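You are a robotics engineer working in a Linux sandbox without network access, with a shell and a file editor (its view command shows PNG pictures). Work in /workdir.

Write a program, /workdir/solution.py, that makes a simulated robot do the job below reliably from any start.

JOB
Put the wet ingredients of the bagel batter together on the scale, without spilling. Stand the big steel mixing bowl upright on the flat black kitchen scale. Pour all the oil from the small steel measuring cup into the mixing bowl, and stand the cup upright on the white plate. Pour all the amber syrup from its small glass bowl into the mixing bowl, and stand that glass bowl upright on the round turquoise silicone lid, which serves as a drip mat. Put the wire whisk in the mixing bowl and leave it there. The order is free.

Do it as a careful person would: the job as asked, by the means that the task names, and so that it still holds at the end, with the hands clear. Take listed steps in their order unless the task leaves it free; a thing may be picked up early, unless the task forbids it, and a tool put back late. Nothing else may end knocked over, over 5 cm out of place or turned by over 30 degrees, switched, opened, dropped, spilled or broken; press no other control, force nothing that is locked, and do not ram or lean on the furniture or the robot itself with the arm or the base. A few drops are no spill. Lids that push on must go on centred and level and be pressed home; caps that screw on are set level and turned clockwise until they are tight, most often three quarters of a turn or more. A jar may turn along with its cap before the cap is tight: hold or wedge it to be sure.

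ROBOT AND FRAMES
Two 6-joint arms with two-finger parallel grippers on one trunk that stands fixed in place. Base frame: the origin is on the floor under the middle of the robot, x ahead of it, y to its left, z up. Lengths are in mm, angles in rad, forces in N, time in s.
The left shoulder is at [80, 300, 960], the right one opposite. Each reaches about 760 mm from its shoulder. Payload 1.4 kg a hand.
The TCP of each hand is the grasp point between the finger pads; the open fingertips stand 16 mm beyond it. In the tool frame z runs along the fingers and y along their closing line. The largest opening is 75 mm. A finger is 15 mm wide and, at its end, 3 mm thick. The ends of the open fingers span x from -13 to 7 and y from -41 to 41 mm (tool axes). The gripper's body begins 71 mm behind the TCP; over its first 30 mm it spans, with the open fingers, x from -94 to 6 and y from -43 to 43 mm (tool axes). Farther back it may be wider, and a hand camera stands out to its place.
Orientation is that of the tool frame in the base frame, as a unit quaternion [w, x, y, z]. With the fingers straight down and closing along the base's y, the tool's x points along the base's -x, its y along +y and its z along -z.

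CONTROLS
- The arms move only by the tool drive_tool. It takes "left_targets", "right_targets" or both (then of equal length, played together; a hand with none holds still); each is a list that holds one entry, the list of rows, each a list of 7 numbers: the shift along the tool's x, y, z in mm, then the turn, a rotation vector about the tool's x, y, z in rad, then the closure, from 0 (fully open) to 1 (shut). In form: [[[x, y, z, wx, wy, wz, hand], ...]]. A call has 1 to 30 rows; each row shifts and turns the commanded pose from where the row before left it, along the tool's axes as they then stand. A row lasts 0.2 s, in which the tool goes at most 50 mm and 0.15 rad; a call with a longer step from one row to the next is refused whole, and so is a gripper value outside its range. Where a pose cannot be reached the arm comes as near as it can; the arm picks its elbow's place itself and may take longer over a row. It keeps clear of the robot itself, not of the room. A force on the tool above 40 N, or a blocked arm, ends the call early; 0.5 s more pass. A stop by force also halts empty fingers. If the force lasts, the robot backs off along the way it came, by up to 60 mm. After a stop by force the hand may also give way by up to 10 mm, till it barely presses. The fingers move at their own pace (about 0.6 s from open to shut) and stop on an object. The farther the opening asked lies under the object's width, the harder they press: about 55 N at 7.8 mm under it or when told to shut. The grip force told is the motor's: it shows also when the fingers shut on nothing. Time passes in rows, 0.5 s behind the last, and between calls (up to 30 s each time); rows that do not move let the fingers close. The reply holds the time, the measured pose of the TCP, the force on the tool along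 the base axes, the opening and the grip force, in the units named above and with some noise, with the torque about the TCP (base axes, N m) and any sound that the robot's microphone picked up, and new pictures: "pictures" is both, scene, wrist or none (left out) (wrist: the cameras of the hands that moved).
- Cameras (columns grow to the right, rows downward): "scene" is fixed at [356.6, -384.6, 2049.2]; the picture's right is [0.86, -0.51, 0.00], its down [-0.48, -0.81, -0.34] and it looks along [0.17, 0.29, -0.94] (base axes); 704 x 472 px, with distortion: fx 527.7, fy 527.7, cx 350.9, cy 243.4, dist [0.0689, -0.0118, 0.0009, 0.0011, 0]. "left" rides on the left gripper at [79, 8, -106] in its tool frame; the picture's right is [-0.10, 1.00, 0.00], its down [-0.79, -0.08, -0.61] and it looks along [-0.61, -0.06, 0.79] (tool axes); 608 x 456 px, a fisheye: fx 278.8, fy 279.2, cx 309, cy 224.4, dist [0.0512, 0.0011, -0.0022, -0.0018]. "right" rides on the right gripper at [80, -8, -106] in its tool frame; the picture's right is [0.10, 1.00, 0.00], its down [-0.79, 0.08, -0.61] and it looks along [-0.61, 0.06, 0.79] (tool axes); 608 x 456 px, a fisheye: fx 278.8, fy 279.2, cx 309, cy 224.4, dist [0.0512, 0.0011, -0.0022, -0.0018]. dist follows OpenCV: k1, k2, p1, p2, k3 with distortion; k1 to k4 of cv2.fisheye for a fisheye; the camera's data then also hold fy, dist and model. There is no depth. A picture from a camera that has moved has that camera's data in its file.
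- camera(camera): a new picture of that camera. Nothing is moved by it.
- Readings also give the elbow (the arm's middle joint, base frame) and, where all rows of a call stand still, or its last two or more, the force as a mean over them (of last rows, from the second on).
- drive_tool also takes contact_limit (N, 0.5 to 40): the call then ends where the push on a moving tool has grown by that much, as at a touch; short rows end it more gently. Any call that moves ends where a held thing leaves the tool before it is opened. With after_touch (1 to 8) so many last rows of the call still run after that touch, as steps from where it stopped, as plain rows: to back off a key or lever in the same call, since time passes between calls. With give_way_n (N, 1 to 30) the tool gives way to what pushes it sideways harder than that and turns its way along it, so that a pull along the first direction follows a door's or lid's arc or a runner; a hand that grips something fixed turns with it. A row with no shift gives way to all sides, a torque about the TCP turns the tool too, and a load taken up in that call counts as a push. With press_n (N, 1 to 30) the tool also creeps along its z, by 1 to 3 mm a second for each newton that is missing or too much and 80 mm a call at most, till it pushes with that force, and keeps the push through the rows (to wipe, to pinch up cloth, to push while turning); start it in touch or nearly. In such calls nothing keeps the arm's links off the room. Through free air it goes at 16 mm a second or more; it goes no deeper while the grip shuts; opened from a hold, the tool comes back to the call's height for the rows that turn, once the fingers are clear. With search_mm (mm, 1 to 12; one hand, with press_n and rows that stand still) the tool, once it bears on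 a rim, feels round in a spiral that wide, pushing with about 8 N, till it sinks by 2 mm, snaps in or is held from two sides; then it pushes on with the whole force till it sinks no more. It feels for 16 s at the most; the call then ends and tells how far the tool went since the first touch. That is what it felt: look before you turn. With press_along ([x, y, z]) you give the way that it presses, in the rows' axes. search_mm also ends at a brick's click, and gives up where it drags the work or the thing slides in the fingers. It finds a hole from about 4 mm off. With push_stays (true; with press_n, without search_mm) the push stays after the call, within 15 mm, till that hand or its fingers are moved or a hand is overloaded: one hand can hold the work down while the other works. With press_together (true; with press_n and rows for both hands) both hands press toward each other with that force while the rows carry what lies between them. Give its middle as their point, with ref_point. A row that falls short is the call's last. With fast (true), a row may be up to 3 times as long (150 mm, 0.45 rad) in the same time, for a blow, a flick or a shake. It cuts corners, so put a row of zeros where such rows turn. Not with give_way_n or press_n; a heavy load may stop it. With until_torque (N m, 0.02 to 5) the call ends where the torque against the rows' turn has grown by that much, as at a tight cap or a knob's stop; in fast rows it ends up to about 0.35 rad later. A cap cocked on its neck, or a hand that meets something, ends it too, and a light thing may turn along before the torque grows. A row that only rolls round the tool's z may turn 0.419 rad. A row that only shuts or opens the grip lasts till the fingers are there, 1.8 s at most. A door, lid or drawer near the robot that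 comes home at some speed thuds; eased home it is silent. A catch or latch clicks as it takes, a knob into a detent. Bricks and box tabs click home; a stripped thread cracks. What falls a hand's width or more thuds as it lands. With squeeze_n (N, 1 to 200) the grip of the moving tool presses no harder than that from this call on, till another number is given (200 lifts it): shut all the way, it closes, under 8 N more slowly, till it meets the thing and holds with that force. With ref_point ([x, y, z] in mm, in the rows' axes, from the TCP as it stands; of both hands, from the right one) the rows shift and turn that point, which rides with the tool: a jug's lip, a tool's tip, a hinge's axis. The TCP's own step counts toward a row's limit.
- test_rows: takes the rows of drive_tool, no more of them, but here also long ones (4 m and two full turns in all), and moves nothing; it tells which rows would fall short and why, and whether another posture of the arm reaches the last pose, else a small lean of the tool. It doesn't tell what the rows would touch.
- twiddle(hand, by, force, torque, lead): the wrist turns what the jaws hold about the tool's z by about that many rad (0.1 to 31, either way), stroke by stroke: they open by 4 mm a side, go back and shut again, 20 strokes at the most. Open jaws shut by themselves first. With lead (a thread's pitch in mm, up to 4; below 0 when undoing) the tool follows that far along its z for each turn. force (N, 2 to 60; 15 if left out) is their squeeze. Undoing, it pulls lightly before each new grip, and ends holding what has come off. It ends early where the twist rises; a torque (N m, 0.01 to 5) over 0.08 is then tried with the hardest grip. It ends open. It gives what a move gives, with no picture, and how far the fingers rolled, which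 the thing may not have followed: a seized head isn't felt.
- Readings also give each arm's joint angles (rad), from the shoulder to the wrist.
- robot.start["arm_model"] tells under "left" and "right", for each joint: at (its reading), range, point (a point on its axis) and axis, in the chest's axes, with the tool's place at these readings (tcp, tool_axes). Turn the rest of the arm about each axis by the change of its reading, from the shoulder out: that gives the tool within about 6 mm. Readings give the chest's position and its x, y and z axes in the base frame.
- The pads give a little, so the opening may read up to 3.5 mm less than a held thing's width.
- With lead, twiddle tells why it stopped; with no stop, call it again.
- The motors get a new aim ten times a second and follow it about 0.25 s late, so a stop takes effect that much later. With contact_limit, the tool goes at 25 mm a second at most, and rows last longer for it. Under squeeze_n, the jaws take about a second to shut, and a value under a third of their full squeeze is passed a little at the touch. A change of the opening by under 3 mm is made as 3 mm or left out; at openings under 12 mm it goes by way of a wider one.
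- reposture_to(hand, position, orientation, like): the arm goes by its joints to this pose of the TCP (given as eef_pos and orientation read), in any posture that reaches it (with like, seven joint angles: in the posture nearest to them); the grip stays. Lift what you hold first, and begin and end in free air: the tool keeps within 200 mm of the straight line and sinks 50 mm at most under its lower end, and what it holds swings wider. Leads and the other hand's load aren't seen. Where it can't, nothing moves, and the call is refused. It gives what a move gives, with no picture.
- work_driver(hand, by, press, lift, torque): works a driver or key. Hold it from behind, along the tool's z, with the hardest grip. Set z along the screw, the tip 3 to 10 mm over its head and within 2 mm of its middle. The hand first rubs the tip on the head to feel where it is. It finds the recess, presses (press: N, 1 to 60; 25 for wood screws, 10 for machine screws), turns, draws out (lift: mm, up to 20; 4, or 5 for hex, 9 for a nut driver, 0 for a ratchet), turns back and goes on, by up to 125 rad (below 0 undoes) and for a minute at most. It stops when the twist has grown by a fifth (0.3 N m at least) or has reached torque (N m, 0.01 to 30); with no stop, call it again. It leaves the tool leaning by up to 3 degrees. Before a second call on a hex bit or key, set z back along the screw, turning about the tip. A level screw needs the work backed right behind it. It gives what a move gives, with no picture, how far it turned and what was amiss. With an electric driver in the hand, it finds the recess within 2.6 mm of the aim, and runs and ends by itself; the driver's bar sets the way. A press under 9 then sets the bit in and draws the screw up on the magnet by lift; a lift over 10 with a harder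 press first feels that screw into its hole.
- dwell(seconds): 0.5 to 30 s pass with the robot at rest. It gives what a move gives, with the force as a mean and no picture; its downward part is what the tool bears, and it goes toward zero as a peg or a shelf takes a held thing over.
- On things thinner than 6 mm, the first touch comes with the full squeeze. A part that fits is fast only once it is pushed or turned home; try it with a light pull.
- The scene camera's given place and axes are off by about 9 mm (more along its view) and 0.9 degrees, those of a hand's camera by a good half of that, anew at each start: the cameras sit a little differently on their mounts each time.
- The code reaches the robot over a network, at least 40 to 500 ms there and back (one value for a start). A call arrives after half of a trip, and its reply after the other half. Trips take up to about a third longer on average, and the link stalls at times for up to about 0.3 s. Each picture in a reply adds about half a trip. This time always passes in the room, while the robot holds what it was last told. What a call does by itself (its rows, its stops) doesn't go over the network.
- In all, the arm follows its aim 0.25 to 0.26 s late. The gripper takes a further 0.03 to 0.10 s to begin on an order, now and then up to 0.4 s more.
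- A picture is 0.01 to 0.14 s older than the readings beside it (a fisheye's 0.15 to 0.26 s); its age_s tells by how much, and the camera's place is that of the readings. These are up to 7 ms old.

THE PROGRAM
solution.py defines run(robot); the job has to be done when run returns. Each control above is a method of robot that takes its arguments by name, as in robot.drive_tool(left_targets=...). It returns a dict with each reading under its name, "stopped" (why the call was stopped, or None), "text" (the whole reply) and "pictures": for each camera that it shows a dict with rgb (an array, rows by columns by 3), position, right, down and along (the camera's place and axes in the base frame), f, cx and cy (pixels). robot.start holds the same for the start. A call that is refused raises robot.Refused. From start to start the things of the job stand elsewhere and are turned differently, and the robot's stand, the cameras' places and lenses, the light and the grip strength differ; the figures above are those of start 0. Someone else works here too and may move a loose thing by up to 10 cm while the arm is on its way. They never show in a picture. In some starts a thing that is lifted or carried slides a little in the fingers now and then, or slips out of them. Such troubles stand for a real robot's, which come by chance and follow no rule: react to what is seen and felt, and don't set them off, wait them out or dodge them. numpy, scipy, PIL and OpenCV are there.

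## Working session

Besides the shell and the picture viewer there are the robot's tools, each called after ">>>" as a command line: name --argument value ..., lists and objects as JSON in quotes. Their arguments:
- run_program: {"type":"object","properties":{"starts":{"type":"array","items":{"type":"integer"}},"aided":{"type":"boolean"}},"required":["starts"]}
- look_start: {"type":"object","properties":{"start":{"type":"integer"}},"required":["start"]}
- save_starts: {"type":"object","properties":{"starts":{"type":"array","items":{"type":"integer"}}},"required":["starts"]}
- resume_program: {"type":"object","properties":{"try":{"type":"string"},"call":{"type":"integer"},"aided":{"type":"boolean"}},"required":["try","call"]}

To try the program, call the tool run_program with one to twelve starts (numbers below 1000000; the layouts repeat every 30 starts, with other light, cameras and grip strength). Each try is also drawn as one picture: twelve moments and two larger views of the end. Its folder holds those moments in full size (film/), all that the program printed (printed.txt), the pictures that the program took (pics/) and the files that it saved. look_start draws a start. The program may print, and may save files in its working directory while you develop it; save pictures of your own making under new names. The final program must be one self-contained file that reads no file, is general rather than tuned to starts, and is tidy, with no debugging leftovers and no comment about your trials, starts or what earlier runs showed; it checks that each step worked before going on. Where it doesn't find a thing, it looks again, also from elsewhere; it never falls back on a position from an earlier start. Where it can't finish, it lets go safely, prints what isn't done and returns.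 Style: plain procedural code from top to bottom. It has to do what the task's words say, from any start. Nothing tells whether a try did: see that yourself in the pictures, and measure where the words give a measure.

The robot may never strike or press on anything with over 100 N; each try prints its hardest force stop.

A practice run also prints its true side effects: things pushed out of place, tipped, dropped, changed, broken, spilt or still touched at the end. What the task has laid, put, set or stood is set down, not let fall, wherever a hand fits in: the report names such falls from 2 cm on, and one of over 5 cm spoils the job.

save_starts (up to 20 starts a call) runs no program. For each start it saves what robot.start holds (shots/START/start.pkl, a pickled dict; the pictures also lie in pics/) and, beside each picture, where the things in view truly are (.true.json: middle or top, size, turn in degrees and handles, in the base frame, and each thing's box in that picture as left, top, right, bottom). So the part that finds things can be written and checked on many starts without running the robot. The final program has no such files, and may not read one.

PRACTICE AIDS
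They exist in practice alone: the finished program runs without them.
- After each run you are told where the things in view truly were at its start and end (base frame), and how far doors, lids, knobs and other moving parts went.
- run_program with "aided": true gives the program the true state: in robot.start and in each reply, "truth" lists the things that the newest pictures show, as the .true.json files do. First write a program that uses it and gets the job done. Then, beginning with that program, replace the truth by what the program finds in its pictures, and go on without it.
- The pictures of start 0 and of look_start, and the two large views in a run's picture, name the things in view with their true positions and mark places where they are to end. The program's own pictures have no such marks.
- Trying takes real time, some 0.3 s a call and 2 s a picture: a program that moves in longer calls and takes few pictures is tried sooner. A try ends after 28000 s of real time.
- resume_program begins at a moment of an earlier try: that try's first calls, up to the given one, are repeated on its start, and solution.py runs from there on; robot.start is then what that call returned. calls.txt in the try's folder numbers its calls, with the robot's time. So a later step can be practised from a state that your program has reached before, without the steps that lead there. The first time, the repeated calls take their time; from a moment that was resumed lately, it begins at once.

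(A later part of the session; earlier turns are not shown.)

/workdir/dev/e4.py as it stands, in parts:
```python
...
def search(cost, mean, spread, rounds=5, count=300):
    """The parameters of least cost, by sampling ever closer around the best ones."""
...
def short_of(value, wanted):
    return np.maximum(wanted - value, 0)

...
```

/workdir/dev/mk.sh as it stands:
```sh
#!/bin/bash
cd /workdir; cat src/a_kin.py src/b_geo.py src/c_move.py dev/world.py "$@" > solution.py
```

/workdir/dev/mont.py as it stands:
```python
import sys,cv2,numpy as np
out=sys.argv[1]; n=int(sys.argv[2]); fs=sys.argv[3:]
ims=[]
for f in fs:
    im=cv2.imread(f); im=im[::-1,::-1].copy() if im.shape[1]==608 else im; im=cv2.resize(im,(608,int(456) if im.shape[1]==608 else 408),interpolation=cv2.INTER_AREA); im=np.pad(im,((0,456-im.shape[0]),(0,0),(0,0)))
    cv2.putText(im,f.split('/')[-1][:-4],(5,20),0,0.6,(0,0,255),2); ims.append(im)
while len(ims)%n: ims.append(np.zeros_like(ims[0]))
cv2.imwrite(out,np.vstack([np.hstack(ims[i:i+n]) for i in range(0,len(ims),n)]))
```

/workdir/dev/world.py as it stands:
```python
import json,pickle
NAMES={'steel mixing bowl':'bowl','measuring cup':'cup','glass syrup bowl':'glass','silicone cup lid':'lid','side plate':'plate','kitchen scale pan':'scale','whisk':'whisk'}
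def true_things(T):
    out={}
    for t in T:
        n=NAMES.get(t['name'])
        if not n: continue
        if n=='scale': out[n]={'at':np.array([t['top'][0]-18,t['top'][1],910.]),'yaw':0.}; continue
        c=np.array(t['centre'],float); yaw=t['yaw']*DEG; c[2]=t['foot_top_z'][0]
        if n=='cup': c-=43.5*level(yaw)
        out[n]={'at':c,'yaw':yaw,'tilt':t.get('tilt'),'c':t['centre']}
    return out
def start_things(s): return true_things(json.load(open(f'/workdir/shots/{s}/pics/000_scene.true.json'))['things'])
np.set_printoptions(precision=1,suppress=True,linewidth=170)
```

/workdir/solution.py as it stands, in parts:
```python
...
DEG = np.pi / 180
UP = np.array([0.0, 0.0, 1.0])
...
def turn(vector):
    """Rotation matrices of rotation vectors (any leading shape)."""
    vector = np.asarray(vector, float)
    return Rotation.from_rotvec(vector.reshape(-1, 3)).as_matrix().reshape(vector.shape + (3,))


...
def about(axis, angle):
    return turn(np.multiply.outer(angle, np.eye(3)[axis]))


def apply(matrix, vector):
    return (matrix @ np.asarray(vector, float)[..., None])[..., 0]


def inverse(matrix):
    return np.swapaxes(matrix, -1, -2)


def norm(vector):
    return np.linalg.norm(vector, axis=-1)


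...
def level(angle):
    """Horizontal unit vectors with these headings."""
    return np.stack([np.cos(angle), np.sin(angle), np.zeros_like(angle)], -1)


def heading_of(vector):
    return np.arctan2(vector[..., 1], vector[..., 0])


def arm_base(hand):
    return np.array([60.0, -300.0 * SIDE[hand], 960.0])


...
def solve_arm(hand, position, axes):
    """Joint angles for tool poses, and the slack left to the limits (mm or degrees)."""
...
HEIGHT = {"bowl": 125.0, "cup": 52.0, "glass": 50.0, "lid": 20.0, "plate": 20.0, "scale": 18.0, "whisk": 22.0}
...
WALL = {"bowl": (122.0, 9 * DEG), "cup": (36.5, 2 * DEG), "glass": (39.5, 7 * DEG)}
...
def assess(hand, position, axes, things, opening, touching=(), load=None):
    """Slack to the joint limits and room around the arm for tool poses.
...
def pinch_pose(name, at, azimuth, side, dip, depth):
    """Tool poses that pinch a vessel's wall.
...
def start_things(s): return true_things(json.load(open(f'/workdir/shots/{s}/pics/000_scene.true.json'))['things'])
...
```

```bash
cd /workdir; P=runs/010_start19/pics; grep -v "^{" runs/010_start19/printed.txt | sed -n '18,70p' | cut -c1-170; ls $P/*right.png | tr '\n' ' '; python3 dev/mont.py dev/m0.png 4 $(ls $P/*right.png | tail -15 | head -12); python3 dev/mont.py dev/m1.png 3 $(ls $P/*right.png | tail -3) $(ls $P/*scene.png | sed -n '6p;9p;16p')
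```

```text
    bowl down bowl {'at': array([649., -58., 905.]), 'yaw': 1.8675022996339325, 'tilt': 11, 'c': [649.0, -58.0, 998.0]}
open right t 68.4 p [ 595.6 -171.4 1033.1] lag [-0.  -1.1 -4.6] [-0.5  0.6 -0.2] F [-0.3, -0.1, -1.3] w 50.4 0.0
    bowl open bowl {'at': array([657., -55., 928.]), 'yaw': 1.7976891295541595, 'tilt': 0, 'c': [657.0, -55.0, 990.0]}
    bowl left bowl {'at': array([657., -55., 928.]), 'yaw': 1.7976891295541595, 'tilt': 0, 'c': [657.0, -55.0, 990.0]}
choose glass 95.0 1.0 33.0 19.96066667391521
pre right t 76.9 p [ 703.2 -245.8 1007.8] lag [-0.3 -0.5  6.9] [ 0.2 -0.7 -0. ] F [-6.2, -0.1, -1.0] w 35.2 0.0
at right t 85.6 p [ 702.7 -246.9  956.5] lag [ 1.3 -1.4 -6.8] [-0.   0.5 -0.2] F [5.2, -0.3, 0.7] w 35.2 0.1
    glass at glass {'at': array([ 704., -206.,  910.]), 'yaw': 0.017453292519943295, 'tilt': 0, 'c': [704.0, -206.0, 935.0]}
shut right t 87.6 p [ 703.2 -245.5  958.7] lag [ 1.8 -0.  -4.6] [0.1 0.2 0.2] F [-2.3, -0.5, -0.4] w 7.6 60.3
    glass shut glass {'at': array([ 702., -207.,  908.]), 'yaw': 0.17453292519943295, 'tilt': 6, 'c': [702.0, -207.0, 937.0]}
lift right t 91.3 p [ 704.5 -245.3 1006.4] lag [-1.7 -0.8 -5.3] [-0.1  1.   0.2] F [2.4, 0.4, 0.3] w 7.6 59.9
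    glass lift glass {'at': array([ 703., -208.,  955.]), 'yaw': 0.17453292519943295, 'tilt': 5, 'c': [703.0, -208.0, 984.0]}
tilt 20 right t 103.9 p [ 655.6 -143.4 1072.3] lag [-1.4 -3.1 -4.1] [0.1 1.2 0.2] F [0.0, -1.0, -0.4] w 7.6 60.1
    glass 20 glass {'at': array([ 657., -115.,  996.]), 'yaw': 0.15707963267948966, 'tilt': 22, 'c': [657.0, -115.0, 1039.0]}
tilt 30 right t 108.9 p [ 658.6 -140.2 1079.9] lag [-0.8 -3.7 -6.9] [-0.1  1.5 -0.1] F [-5.0, -2.8, -3.3] w 7.6 60.1
    glass 30 glass {'at': array([ 662., -117.,  994.]), 'yaw': 0.17453292519943295, 'tilt': 32, 'c': [662.0, -117.0, 1042.0]}
tilt 38 right t 113.8 p [ 659.  -134.4 1087.2] lag [ 0.9 -1.8 -9. ] [0.1 1.5 0.4] F [-2.0, -0.6, -1.0] w 7.6 59.4
    glass 38 glass {'at': array([ 664., -115.,  995.]), 'yaw': 0.19198621771937624, 'tilt': 40, 'c': [664.0, -115.0, 1046.0]}
tilt 45 right t 118.8 p [ 660.3 -128.7 1086.5] lag [  0.9  -2.  -12.7] [-0.1  2.   0.1] F [1.8, -0.6, -0.4] w 7.6 59.7
    glass 45 glass {'at': array([ 666., -113.,  990.]), 'yaw': 0.20943951023931956, 'tilt': 47, 'c': [666.0, -113.0, 1043.0]}
tilt 55 right t 123.8 p [ 658.5 -118.6 1089.7] lag [  2.7  -0.9 -13.6] [-0.5  1.7  0.4] F [3.1, 2.0, 0.4] w 7.6 60.3
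    glass 55 glass {'at': array([ 667., -109.,  990.]), 'yaw': 0.22689280275926285, 'tilt': 57, 'c': [667.0, -109.0, 1044.0]}
tilt 65 right t 128.8 p [ 657.9 -107.8 1102.6] lag [ 2.  -2.5 -3.6] [-0.2  0.9  0.3] F [-0.1, -0.7, 0.0] w 7.2 60.2
    glass 65 glass {'at': array([ 668., -105., 1003.]), 'yaw': 0.2617993877991494, 'tilt': 67, 'c': [668.0, -105.0, 1056.0]}
tilt 75 right t 133.8 p [ 654.6  -95.6 1109.4] lag [ 1.4 -3.   1.3] [0.  0.5 0. ] F [0.9, -0.7, 0.9] w 7.2 59.7
    glass 75 glass {'at': array([ 667.,  -98., 1012.]), 'yaw': 0.29670597283903605, 'tilt': 77, 'c': [667.0, -98.0, 1063.0]}
tilt 85 right t 138.7 p [ 654.8  -82.5 1112.9] lag [ 1.2 -3.2 -2.3] [-0.1  0.5  0.2] F [-3.2, -3.1, -0.2] w 7.2 59.8
    glass 85 glass {'at': array([ 668.,  -91., 1021.]), 'yaw': 0.3141592653589793, 'tilt': 87, 'c': [668.0, -91.0, 1067.0]}
tilt 95 right t 143.8 p [ 653.9  -69.9 1122.9] lag [ 1.4 -3.5 -0.7] [ 0.1  0.3 -0.1] F [-5.8, -4.9, -0.5] w 7.2 59.6
    glass 95 glass {'at': array([ 669.,  -85., 1033.]), 'yaw': 0.29670597283903605, 'tilt': 96, 'c': [669.0, -85.0, 1079.0]}
tilt 95 right t 148.5 p [ 653.9  -69.7 1122.9] lag [ 1.4 -3.3 -0.7] [ 0.1  0.3 -0.1] F [-6.0, -4.3, -2.1] w 7.2 59.5
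    glass 95 glass {'at': array([ 669.,  -84., 1033.]), 'yaw': 0.29670597283903605, 'tilt': 96, 'c': [669.0, -84.0, 1079.0]}
tilt 105 right t 153.9 p [ 662.5  -55.5 1121.3] lag [  3.8   2.8 -18. ] [-0.7  2.1 -0. ] F [6.4, 5.2, -1.7] w 7.2 60.0
    glass 105 glass {'at': array([ 680.,  -71., 1028.]), 'yaw': 0.47123889803846897, 'tilt': 105, 'c': [680.0, -71.0, 1077.0]}
tilt 105 right t 158.5 p [ 662.5  -55.7 1121.5] lag [  3.8   2.6 -17.8] [-0.7  2.1 -0. ] F [5.8, 5.8, -1.4] w 7.2 59.8
    glass 105 glass {'at': array([ 680.,  -71., 1028.]), 'yaw': 0.47123889803846897, 'tilt': 105, 'c': [680.0, -71.0, 1077.0]}
tilt 115 right t 163.9 p [ 655.5  -49.  1137. ] lag [  5.2   2.3 -19.1] [-0.6  2.5 -0.2] F [5.9, 3.9, -0.7] w 7.2 60.0
    glass 115 glass {'at': array([ 681.,  -66., 1043.]), 'yaw': 0.6981317007977318, 'tilt': 113, 'c': [681.0, -66.0, 1095.0]}
tilt 115 right t 168.5 p [ 655.5  -49.3 1137.1] lag [  5.2   2.  -19. ] [-0.6  2.5 -0.2] F [4.8, 3.8, -1.3] w 7.2 60.0
    glass 115 glass {'at': array([ 681.,  -66., 1043.]), 'yaw': 0.6981317007977318, 'tilt': 113, 'c': [681.0, -66.0, 1095.0]}
    glass back glass {'at': array([ 654., -100.,  998.]), 'yaw': 0.06981317007977318, 'tilt': 6, 'c': [654.0, -100.0, 1029.0]}
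choose cup -75.0 -1.0 33.0 26.04350864094912
pre left t 189.3 p [ 670.2  192.4 1011.9] lag [-0.  -0.4  3.4] [-0.2 -0.3  0.2] F [-5.3, 1.6, -1.3] w 35.2 0.1
at left t 197.9 p [667.8 193.9 962.6] lag [ -0.7  -0.6 -10.8] [0.2 1.  0.1] F [-1.5, -0.4, -1.7] w 35.2 0.1
    cup at cup {'at': array([684.5, 161. , 910. ]), 'yaw': 0.0, 'tilt': 0, 'c': [728.0, 161.0, 936.0]}
shut left t 200.0 p [668.7 193.8 965.1] lag [ 0.2 -0.7 -8.3] [0.1 0.7 0.2] F [-0.6, 0.0, -0.5] w 6.8 59.8
    cup shut cup {'at': array([679.2, 162.6, 909. ]), 'yaw': -0.17453292519943295, 'tilt': 3, 'c': [722.0, 155.0, 939.0]}
lift left t 208.6 p [ 670.7  192.9 1008.2] lag [ -1.3   0.4 -19.7] [ 1.   2.5 -0.2] F [7.1, -1.4, 0.0] w 6.4 59.7
    cup lift cup {'at': array([681. , 161.8, 951. ]), 'yaw': -0.15707963267948966, 'tilt': 2, 'c': [724.0, 155.0, 981.0]}
Traceback (most recent call last):
runs/010_start19/pics/000_right.png runs/010_start19/pics/011_right.png runs/010_start19/pics/015_right.png runs/010_start19/pics/018_right.png runs/010_start19/pics/025_right.png runs/010_start19/pics/053_right.png runs/010_start19/pics/056_right.png runs/010_start19/pics/059_right.png runs/010_start19/pics/064_right.png runs/010_start19/pics/071_right.png runs/010_start19/pics/074_right.png runs/010_start19/pics/077_right.png runs/010_start19/pics/083_right.png runs/010_start19/pics/087_right.png runs/010_start19/pics/091_right.png runs/010_start19/pics/095_right.png runs/010_start19/pics/099_right.png runs/010_start19/pics/103_right.png runs/010_start19/pics/107_right.png runs/010_start19/pics/111_right.png runs/010_start19/pics/115_right.png runs/010_start19/pics/119_right.png runs/010_start19/pics/123_right.png runs/010_start19/pics/127_right.png runs/010_start19/pics/131_right.png runs/010_start19/pics/135_right.png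 runs/010_start19/pics/138_right.png 
```

View /workdir/dev/m0.png

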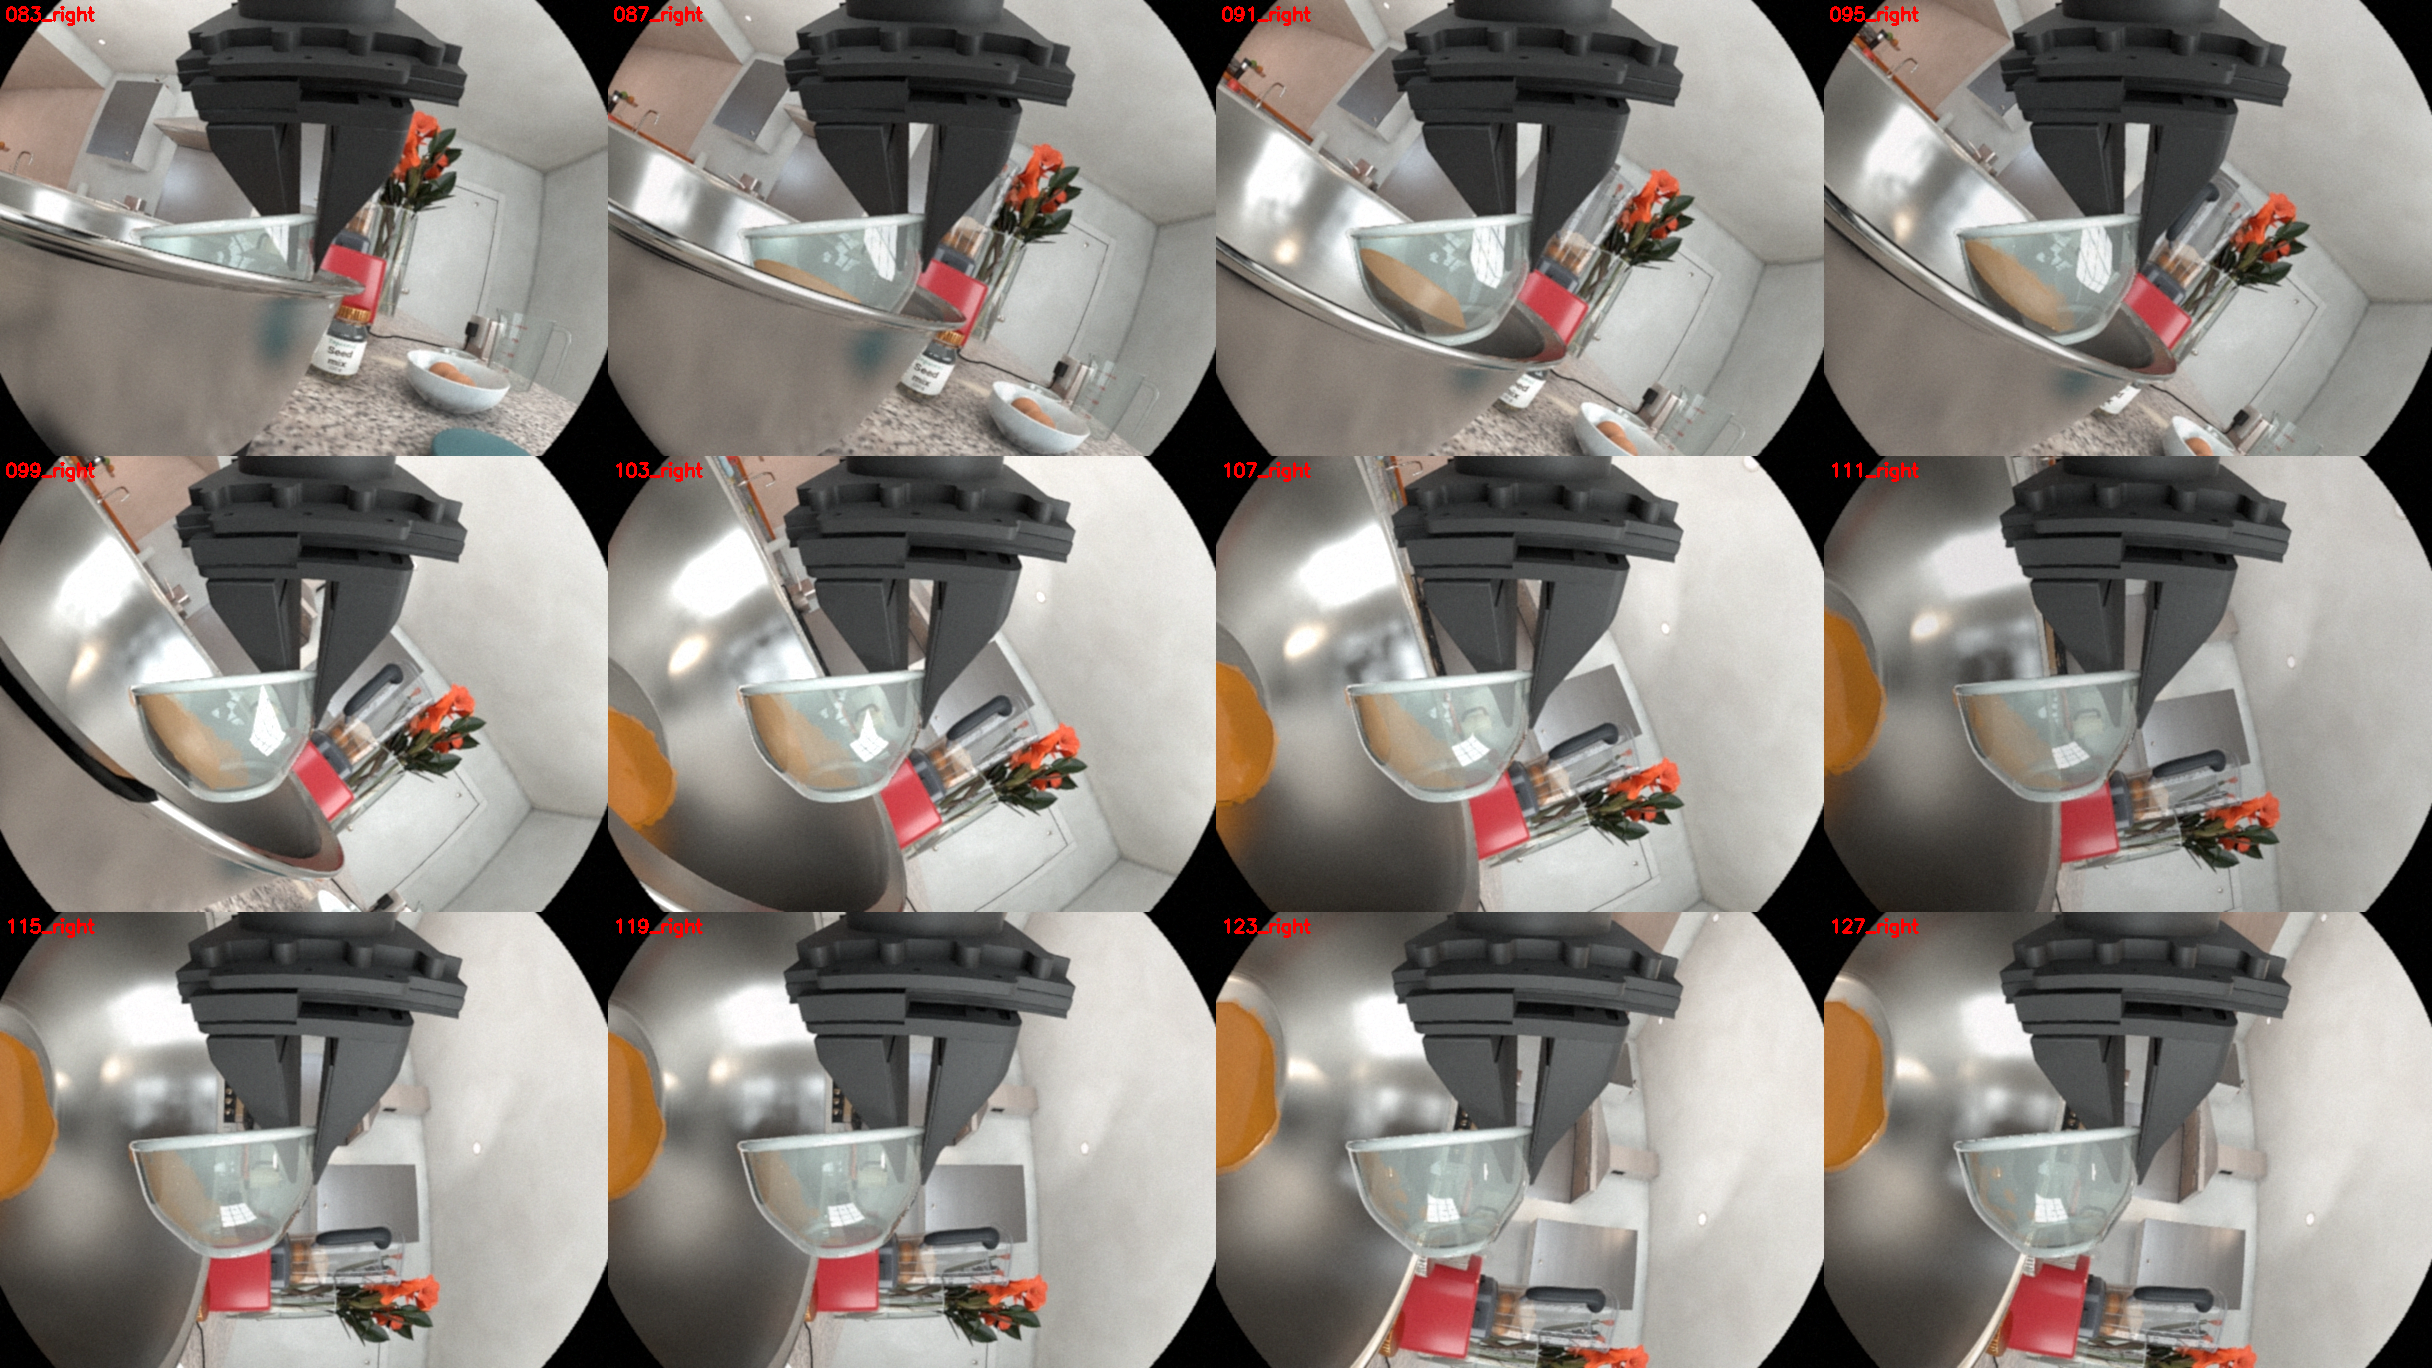

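View /workdir/dev/m1.png

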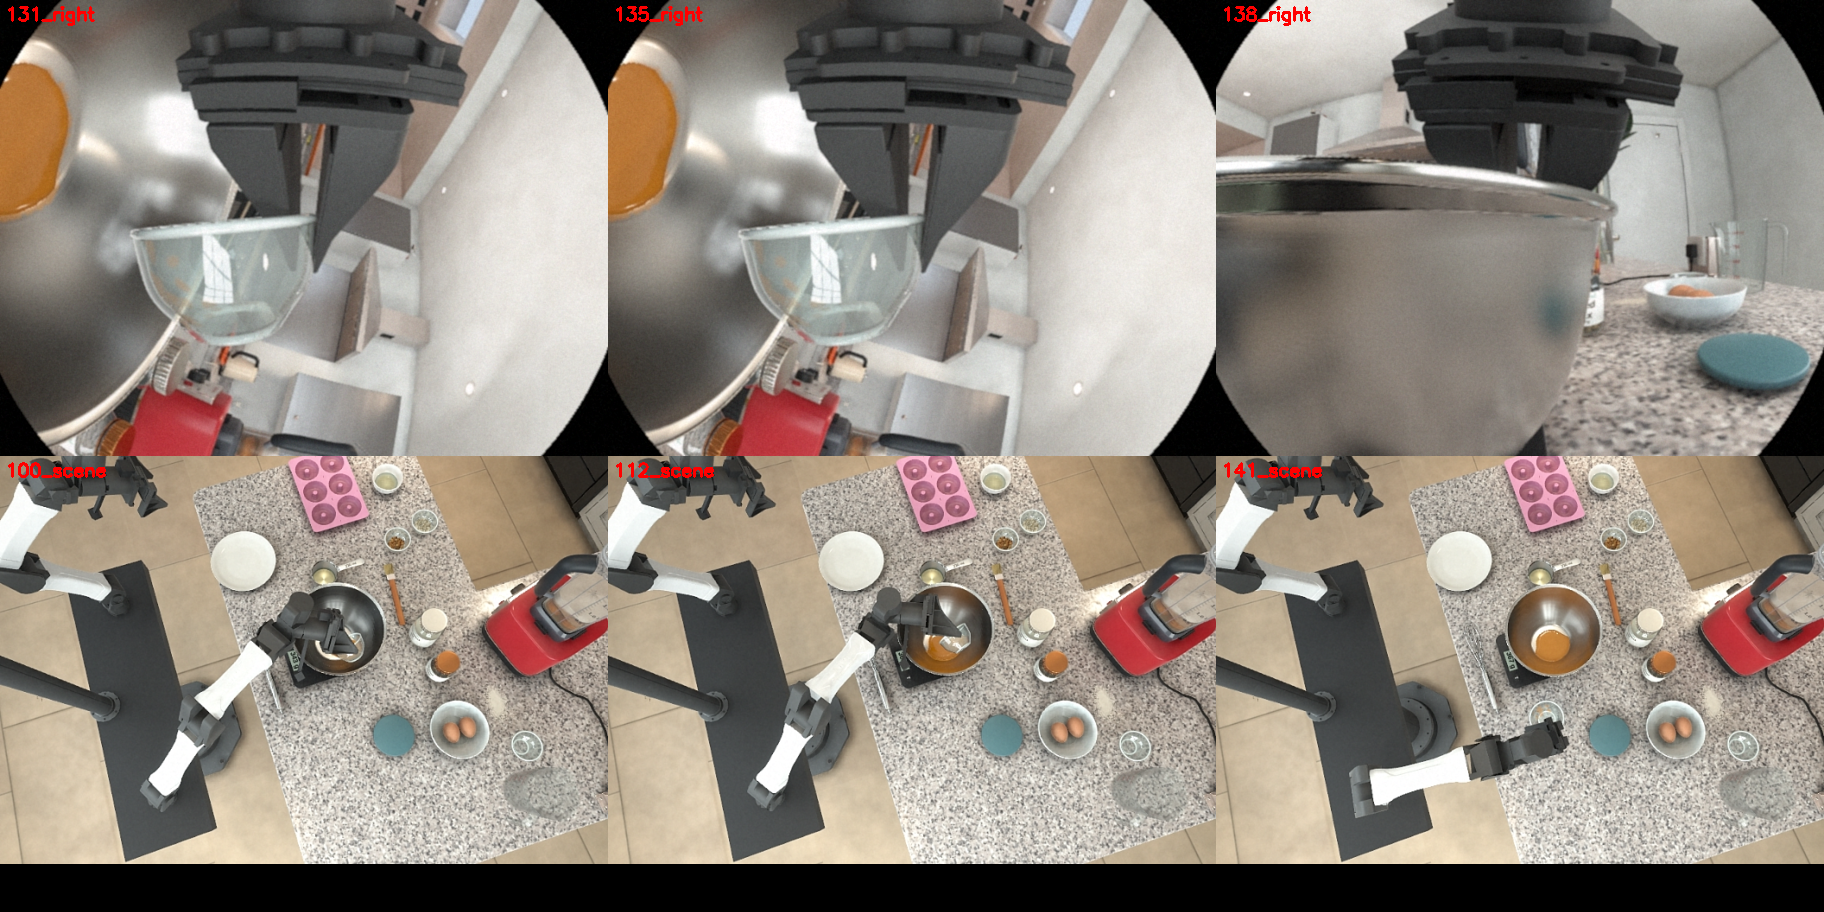

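```bash
cd /workdir; cat > dev/t5.py <<'EOF'
def finger_points(opening):
    back = np.array([0, 6, 12, 19, 26, 34, 44, 56.0])
    low, high, thick = 6 + 0.1 * back, -4 - 0.7 * back, 3 + 0.4 * back
    one = np.vstack([np.c_[x, opening / 2 + y, 16 - back] for x, y in ((low, 0 * back), (low, thick), (high, 0 * back), ((low + high) / 2, 0 * back), (low, thick / 2))])
    return np.vstack([one, one * [1, -1, 1]])
SHELL={'glass':np.array([[0,2],[20,2],[32,15],[37.5,30],[39.8,48.]]),'cup':np.array([[0,1],[35,1],[36,46],[38,50.]])}
def shell_dist(name,at,pts):
    l=pts-at; P=SHELL[name]; start,step=P[:-1],np.diff(P,axis=0)
    o=np.stack([norm(l[...,:2]),l[...,2]],-1)[...,None,:]-start
    sh=np.clip((o*step).sum(-1)/(step**2).sum(-1),0,1)
    return norm(o-sh[...,None]*step).min(-1)-2.2
def lean_pose(name,at,x,side,depth):
    az,dip,lean,twist,off=x.T
    p,R=pinch_pose(name,at,az,side+0*az,dip,depth)
    pivot=at+UP*(HEIGHT[name]-depth/3)-WALL[name][0]*level(az)
    W=about(2,twist)@turn(np.cross(level(az),UP)*lean[:,None])
    R=W@R
    return pivot+apply(W,p-pivot)+R[...,1]*off[:,None],R
def plan_glass(T,hand,side,depth=12,opening=36,verbose=True):
    at=T['glass']['at']; fp=finger_points(opening)
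    def parts(x):
        p,R=lean_pose('glass',at,x,side,depth)
        s,r=assess(hand,p,R,T,opening,['glass'])
        f=np.minimum.reduce([shell_dist('glass',at,(p+UP*h)[:,None]+fp@inverse(R)).min(-1) for h in (0,7,14)])
        return s,r,f
    def cost(x):
        s,r,f=parts(x)
        return 6*short_of(s,1.5)+0.3*short_of(s,8)+4*short_of(r,6)+0.4*short_of(r,18)+4*short_of(f,5)+0.5*short_of(f,9)+(x[:,2]/DEG/8)**2+(x[:,3]/DEG/8)**2+((x[:,1]/DEG-32)/6)**2+(x[:,4]/5)**2
    h0=heading_of(at-arm_base(hand))
    x,c=search(cost,[h0+side*np.pi/2,32*DEG,0.1,0,0],[0.4,0.1,0.25,0.2,5],rounds=8,count=400)
    s,r,f=parts(x[None]); q=solve_arm(hand,*lean_pose('glass',at,x[None],side,depth))[0][0]
    return c,f'cost {c:5.1f} az {(x[0]-h0)/DEG:5.0f} dip {x[1]/DEG:3.0f} lean {x[2]/DEG:3.0f} twist {x[3]/DEG:3.0f} off {x[4]:3.0f} slack {s[0]:4.1f} room {r[0]:4.1f} fing {f[0]:4.1f}'
if __name__=='__main__':
  for s in range(30):
    if s==3: continue
    T=start_things(s); d=norm((T['glass']['at']-[80,-300,0])[:2]); print(s,'y0',T['scale']['at'][1],'glass',T['glass']['at'][:2],'d',round(d))
    for tag,b in (('start',T['bowl']['at']),('scale',T['scale']['at']+[18,0,18]),('none',np.array([0,0,0.]))):
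        U=dict(T,bowl={'at':b,'yaw':0.})
        if d>690 or tag!='none': print('     ',tag,plan_glass(U,'right',1)[1])
EOF
dev/mk.sh dev/e2.py dev/e4.py dev/t5.py; time python3 solution.py
```

```text
0 y0 -60.0 glass [ 777. -215.] d 702
      start cost   5.7 az    56 dip  32 lean  16 twist   2 off   2 slack  4.7 room 18.0 fing  7.6
      scale cost   5.7 az    55 dip  32 lean  17 twist   2 off   2 slack  7.1 room 18.0 fing  7.5
      none cost   5.7 az    56 dip  32 lean  16 twist   2 off   2 slack  5.0 room 17.9 fing  7.6
1 y0 -160.0 glass [ 796. -257.] d 717
      start cost  18.0 az    43 dip  37 lean  27 twist   2 off  -2 slack  2.2 room  9.0 fing  7.8
      scale cost  22.3 az    67 dip  30 lean  28 twist   9 off  -2 slack  1.8 room  6.0 fing  6.1
      none cost  17.9 az    48 dip  37 lean  26 twist   1 off  -2 slack  1.9 room  7.6 fing  8.2
2 y0 -160.0 glass [ 775. -283.] d 695
      start cost   5.0 az    70 dip  32 lean  11 twist   1 off   3 slack  2.1 room 17.3 fing  7.8
      scale cost   6.4 az    74 dip  32 lean  15 twist   1 off   2 slack  1.7 room 17.6 fing  7.5
      none cost   5.0 az    70 dip  32 lean  11 twist  -0 off   3 slack  2.7 room 16.5 fing  7.7
4 y0 40.0 glass [ 788. -106.] d 734
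      start cost  63.5 az    36 dip  28 lean  24 twist  12 off   0 slack  0.6 room -2.5 fing  5.2
      scale cost  17.5 az    45 dip  32 lean  29 twist   5 off  -2 slack  1.5 room 15.8 fing  6.7
      none cost  17.5 az    45 dip  32 lean  29 twist   5 off  -2 slack  1.6 room 15.6 fing  6.9
5 y0 40.0 glass [ 802. -104.] d 748
      start cost  31.7 az    42 dip  28 lean  33 twist   8 off  -4 slack  3.2 room  5.1 fing  4.8
      scale cost  26.3 az    43 dip  32 lean  36 twist   7 off  -4 slack  2.1 room 14.2 fing  5.5
      none cost  26.5 az    42 dip  33 lean  36 twist   8 off  -4 slack  1.9 room 15.4 fing  5.2
6 y0 90.0 glass [712. -66.] d 674
      start cost  52.2 az    87 dip  33 lean   3 twist  -1 off   7 slack  1.5 room -3.6 fing  6.6
      scale cost   1.2 az    67 dip  35 lean   5 twist  -3 off   2 slack  8.1 room 24.4 fing  8.5
7 y0 -60.0 glass [ 801. -219.] d 726
      start cost  16.0 az    44 dip  29 lean  22 twist   7 off   1 slack  1.7 room  8.1 fing  5.9
      scale cost  13.7 az    49 dip  33 lean  25 twist   5 off  -1 slack  1.5 room 17.2 fing  7.1
      none cost  13.7 az    48 dip  33 lean  25 twist   5 off  -1 slack  1.5 room 17.0 fing  7.0
8 y0 40.0 glass [ 736. -113.] d 682
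      start cost   1.7 az    66 dip  33 lean   8 twist  -2 off   2 slack  8.2 room 18.7 fing  8.0
      scale cost   1.7 az    65 dip  33 lean   7 twist  -1 off   2 slack  8.3 room 19.6 fing  7.5
9 y0 40.0 glass [799. -87.] d 750
      start cost  94.8 az    30 dip  35 lean  45 twist  -7 off  -5 slack -1.2 room -0.1 fing  3.3
      scale cost  28.2 az    47 dip  30 lean  35 twist   7 off  -4 slack  2.2 room  8.0 fing  5.6
      none cost  29.6 az    47 dip  31 lean  36 twist   5 off  -5 slack  2.6 room  7.5 fing  5.4
10 y0 -160.0 glass [ 808. -283.] d 728
      start cost  23.2 az    39 dip  37 lean  30 twist   8 off  -2 slack  2.6 room  7.5 fing  6.4
      scale cost  21.8 az    62 dip  29 lean  28 twist   7 off  -2 slack  2.3 room  6.2 fing  5.3
      none cost  23.4 az    41 dip  38 lean  32 twist   2 off  -4 slack  2.1 room  8.8 fing  7.3
11 y0 -60.0 glass [ 796. -171.] d 728
      start cost  22.5 az    45 dip  37 lean  30 twist   3 off  -3 slack  1.8 room  7.0 fing  7.2
      scale cost  18.3 az    60 dip  29 lean  25 twist   5 off  -1 slack  2.2 room  7.7 fing  5.6
      none cost  19.2 az    61 dip  29 lean  25 twist   3 off  -3 slack  2.7 room  6.6 fing  4.9
12 y0 -60.0 glass [ 714. -223.] d 639
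      start cost   7.2 az    88 dip  39 lean  -3 twist  -3 off   3 slack  6.9 room  6.2 fing  9.1
      scale cost   1.1 az    85 dip  36 lean   3 twist  -4 off   2 slack 23.8 room 18.2 fing  9.0
13 y0 40.0 glass [ 717. -110.] d 665
      start cost   5.2 az    59 dip  30 lean  -1 twist  -7 off   5 slack  7.8 room 13.1 fing  6.0
      scale cost   1.1 az    70 dip  36 lean   3 twist  -3 off   3 slack  8.0 room 27.4 fing  9.0
14 y0 -60.0 glass [ 723. -257.] d 644
      start cost   9.4 az    91 dip  39 lean  -5 twist  -8 off   2 slack  1.7 room  6.0 fing  9.3
      scale cost   1.1 az    78 dip  36 lean   3 twist  -4 off   2 slack 23.8 room 21.5 fing  9.0
15 y0 40.0 glass [ 725. -119.] d 670
      start cost   1.1 az    68 dip  35 lean   4 twist  -3 off   3 slack  8.1 room 21.1 fing  8.7
      scale cost   1.1 az    67 dip  35 lean   5 twist  -3 off   2 slack  8.3 room 20.8 fing  8.7
16 y0 90.0 glass [700. -90.] d 655
      start cost  44.3 az    76 dip  40 lean   3 twist   1 off   3 slack  1.5 room -2.0 fing  8.8
      scale cost   1.1 az    78 dip  36 lean   3 twist  -4 off   2 slack 15.2 room 28.9 fing  9.0
17 y0 40.0 glass [ 751. -107.] d 698
      start cost   4.4 az    56 dip  32 lean  15 twist   1 off   2 slack  7.9 room 17.9 fing  7.6
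      scale cost   4.4 az    56 dip  32 lean  15 twist   1 off   2 slack  7.7 room 18.0 fing  7.7
      none cost   4.4 az    56 dip  32 lean  15 twist   1 off   2 slack  7.9 room 18.0 fing  7.6
18 y0 -10.0 glass [ 732. -169.] d 665
      start cost   6.6 az    62 dip  34 lean   0 twist  -4 off   4 slack  8.0 room  6.4 fing  6.8
      scale cost   1.1 az    67 dip  36 lean   4 twist  -3 off   3 slack  8.3 room 21.5 fing  8.9
19 y0 -60.0 glass [ 705. -206.] d 632
      start cost   1.1 az    85 dip  36 lean   3 twist  -4 off   2 slack 30.5 room 28.9 fing  9.0
      scale cost   1.1 az    91 dip  36 lean   3 twist  -4 off   2 slack 23.8 room 28.7 fing  9.0
20 y0 140.0 glass [713. -17.] d 693
      start cost  85.8 az    52 dip  35 lean   9 twist  13 off   3 slack  2.3 room -10.6 fing  5.4
      scale cost   3.1 az    60 dip  32 lean  12 twist  -1 off   2 slack  7.4 room 17.9 fing  8.3
      none cost   3.1 az    60 dip  32 lean  12 twist  -1 off   2 slack  7.4 room 17.9 fing  8.3
21 y0 40.0 glass [ 740. -109.] d 687
      start cost   9.5 az    62 dip  32 lean   5 twist  -0 off   4 slack  1.6 room  5.8 fing  7.0
      scale cost   2.1 az    66 dip  32 lean   9 twist  -1 off   2 slack  8.1 room 18.1 fing  7.9
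22 y0 40.0 glass [ 739. -114.] d 685
      start cost   4.7 az    50 dip  32 lean   6 twist   1 off   3 slack  1.5 room 16.2 fing  6.6
      scale cost   1.8 az    66 dip  32 lean   8 twist  -2 off   2 slack  8.0 room 18.7 fing  7.7
23 y0 40.0 glass [ 802. -112.] d 746
      start cost  76.9 az    25 dip  33 lean  40 twist   7 off  -3 slack  2.5 room -2.3 fing  3.6
      scale cost  24.8 az    43 dip  31 lean  34 twist   6 off  -4 slack  2.0 room 11.3 fing  5.7
      none cost  24.5 az    43 dip  31 lean  33 twist   6 off  -4 slack  1.6 room 11.0 fing  6.1
24 y0 -60.0 glass [ 791. -147.] d 727
      start cost  22.5 az    40 dip  38 lean  31 twist   3 off  -3 slack  1.8 room  8.8 fing  7.4
      scale cost  23.9 az    62 dip  29 lean  30 twist  10 off  -2 slack  1.9 room  6.2 fing  5.5
      none cost  22.7 az    44 dip  37 lean  31 twist   3 off  -2 slack  2.2 room  8.0 fing  6.5
25 y0 -60.0 glass [ 724. -220.] d 649
      start cost   5.2 az    67 dip  34 lean  -4 twist -11 off   5 slack  7.7 room 13.4 fing  9.0
      scale cost   1.1 az    82 dip  36 lean   3 twist  -4 off   2 slack 17.4 room 28.8 fing  9.0
26 y0 -160.0 glass [ 786. -263.] d 707
      start cost  13.8 az    49 dip  36 lean  22 twist   1 off  -1 slack  2.8 room  7.7 fing  8.4
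      scale cost  12.8 az    71 dip  30 lean  21 twist   5 off   1 slack  2.6 room 12.2 fing  6.4
      none cost  13.8 az    49 dip  36 lean  22 twist   1 off  -1 slack  2.8 room  7.7 fing  8.4
27 y0 -60.0 glass [ 714. -223.] d 639
      start cost   7.2 az    88 dip  39 lean  -3 twist  -3 off   3 slack  6.9 room  6.2 fing  9.1
      scale cost   1.1 az    85 dip  36 lean   3 twist  -4 off   2 slack 24.4 room 28.9 fing  9.0
28 y0 40.0 glass [ 743. -111.] d 689
      start cost   2.4 az    62 dip  32 lean  11 twist  -1 off   3 slack  7.9 room 18.1 fing  8.4
      scale cost   2.4 az    65 dip  32 lean  11 twist  -1 off   3 slack  8.0 room 18.1 fing  8.3
29 y0 40.0 glass [ 763. -106.] d 710
      start cost   7.8 az    54 dip  32 lean  18 twist   2 off   1 slack  2.2 room 18.0 fing  7.5
      scale cost   7.8 az    54 dip  32 lean  18 twist   1 off   1 slack  2.2 room 17.9 fing  7.6
      none cost   7.8 az    54 dip  32 lean  18 twist   2 off   1 slack  2.2 room 18.0 fing  7.5
real	0m38.346s
user	0m32.666s
sys	0m5.721s
```

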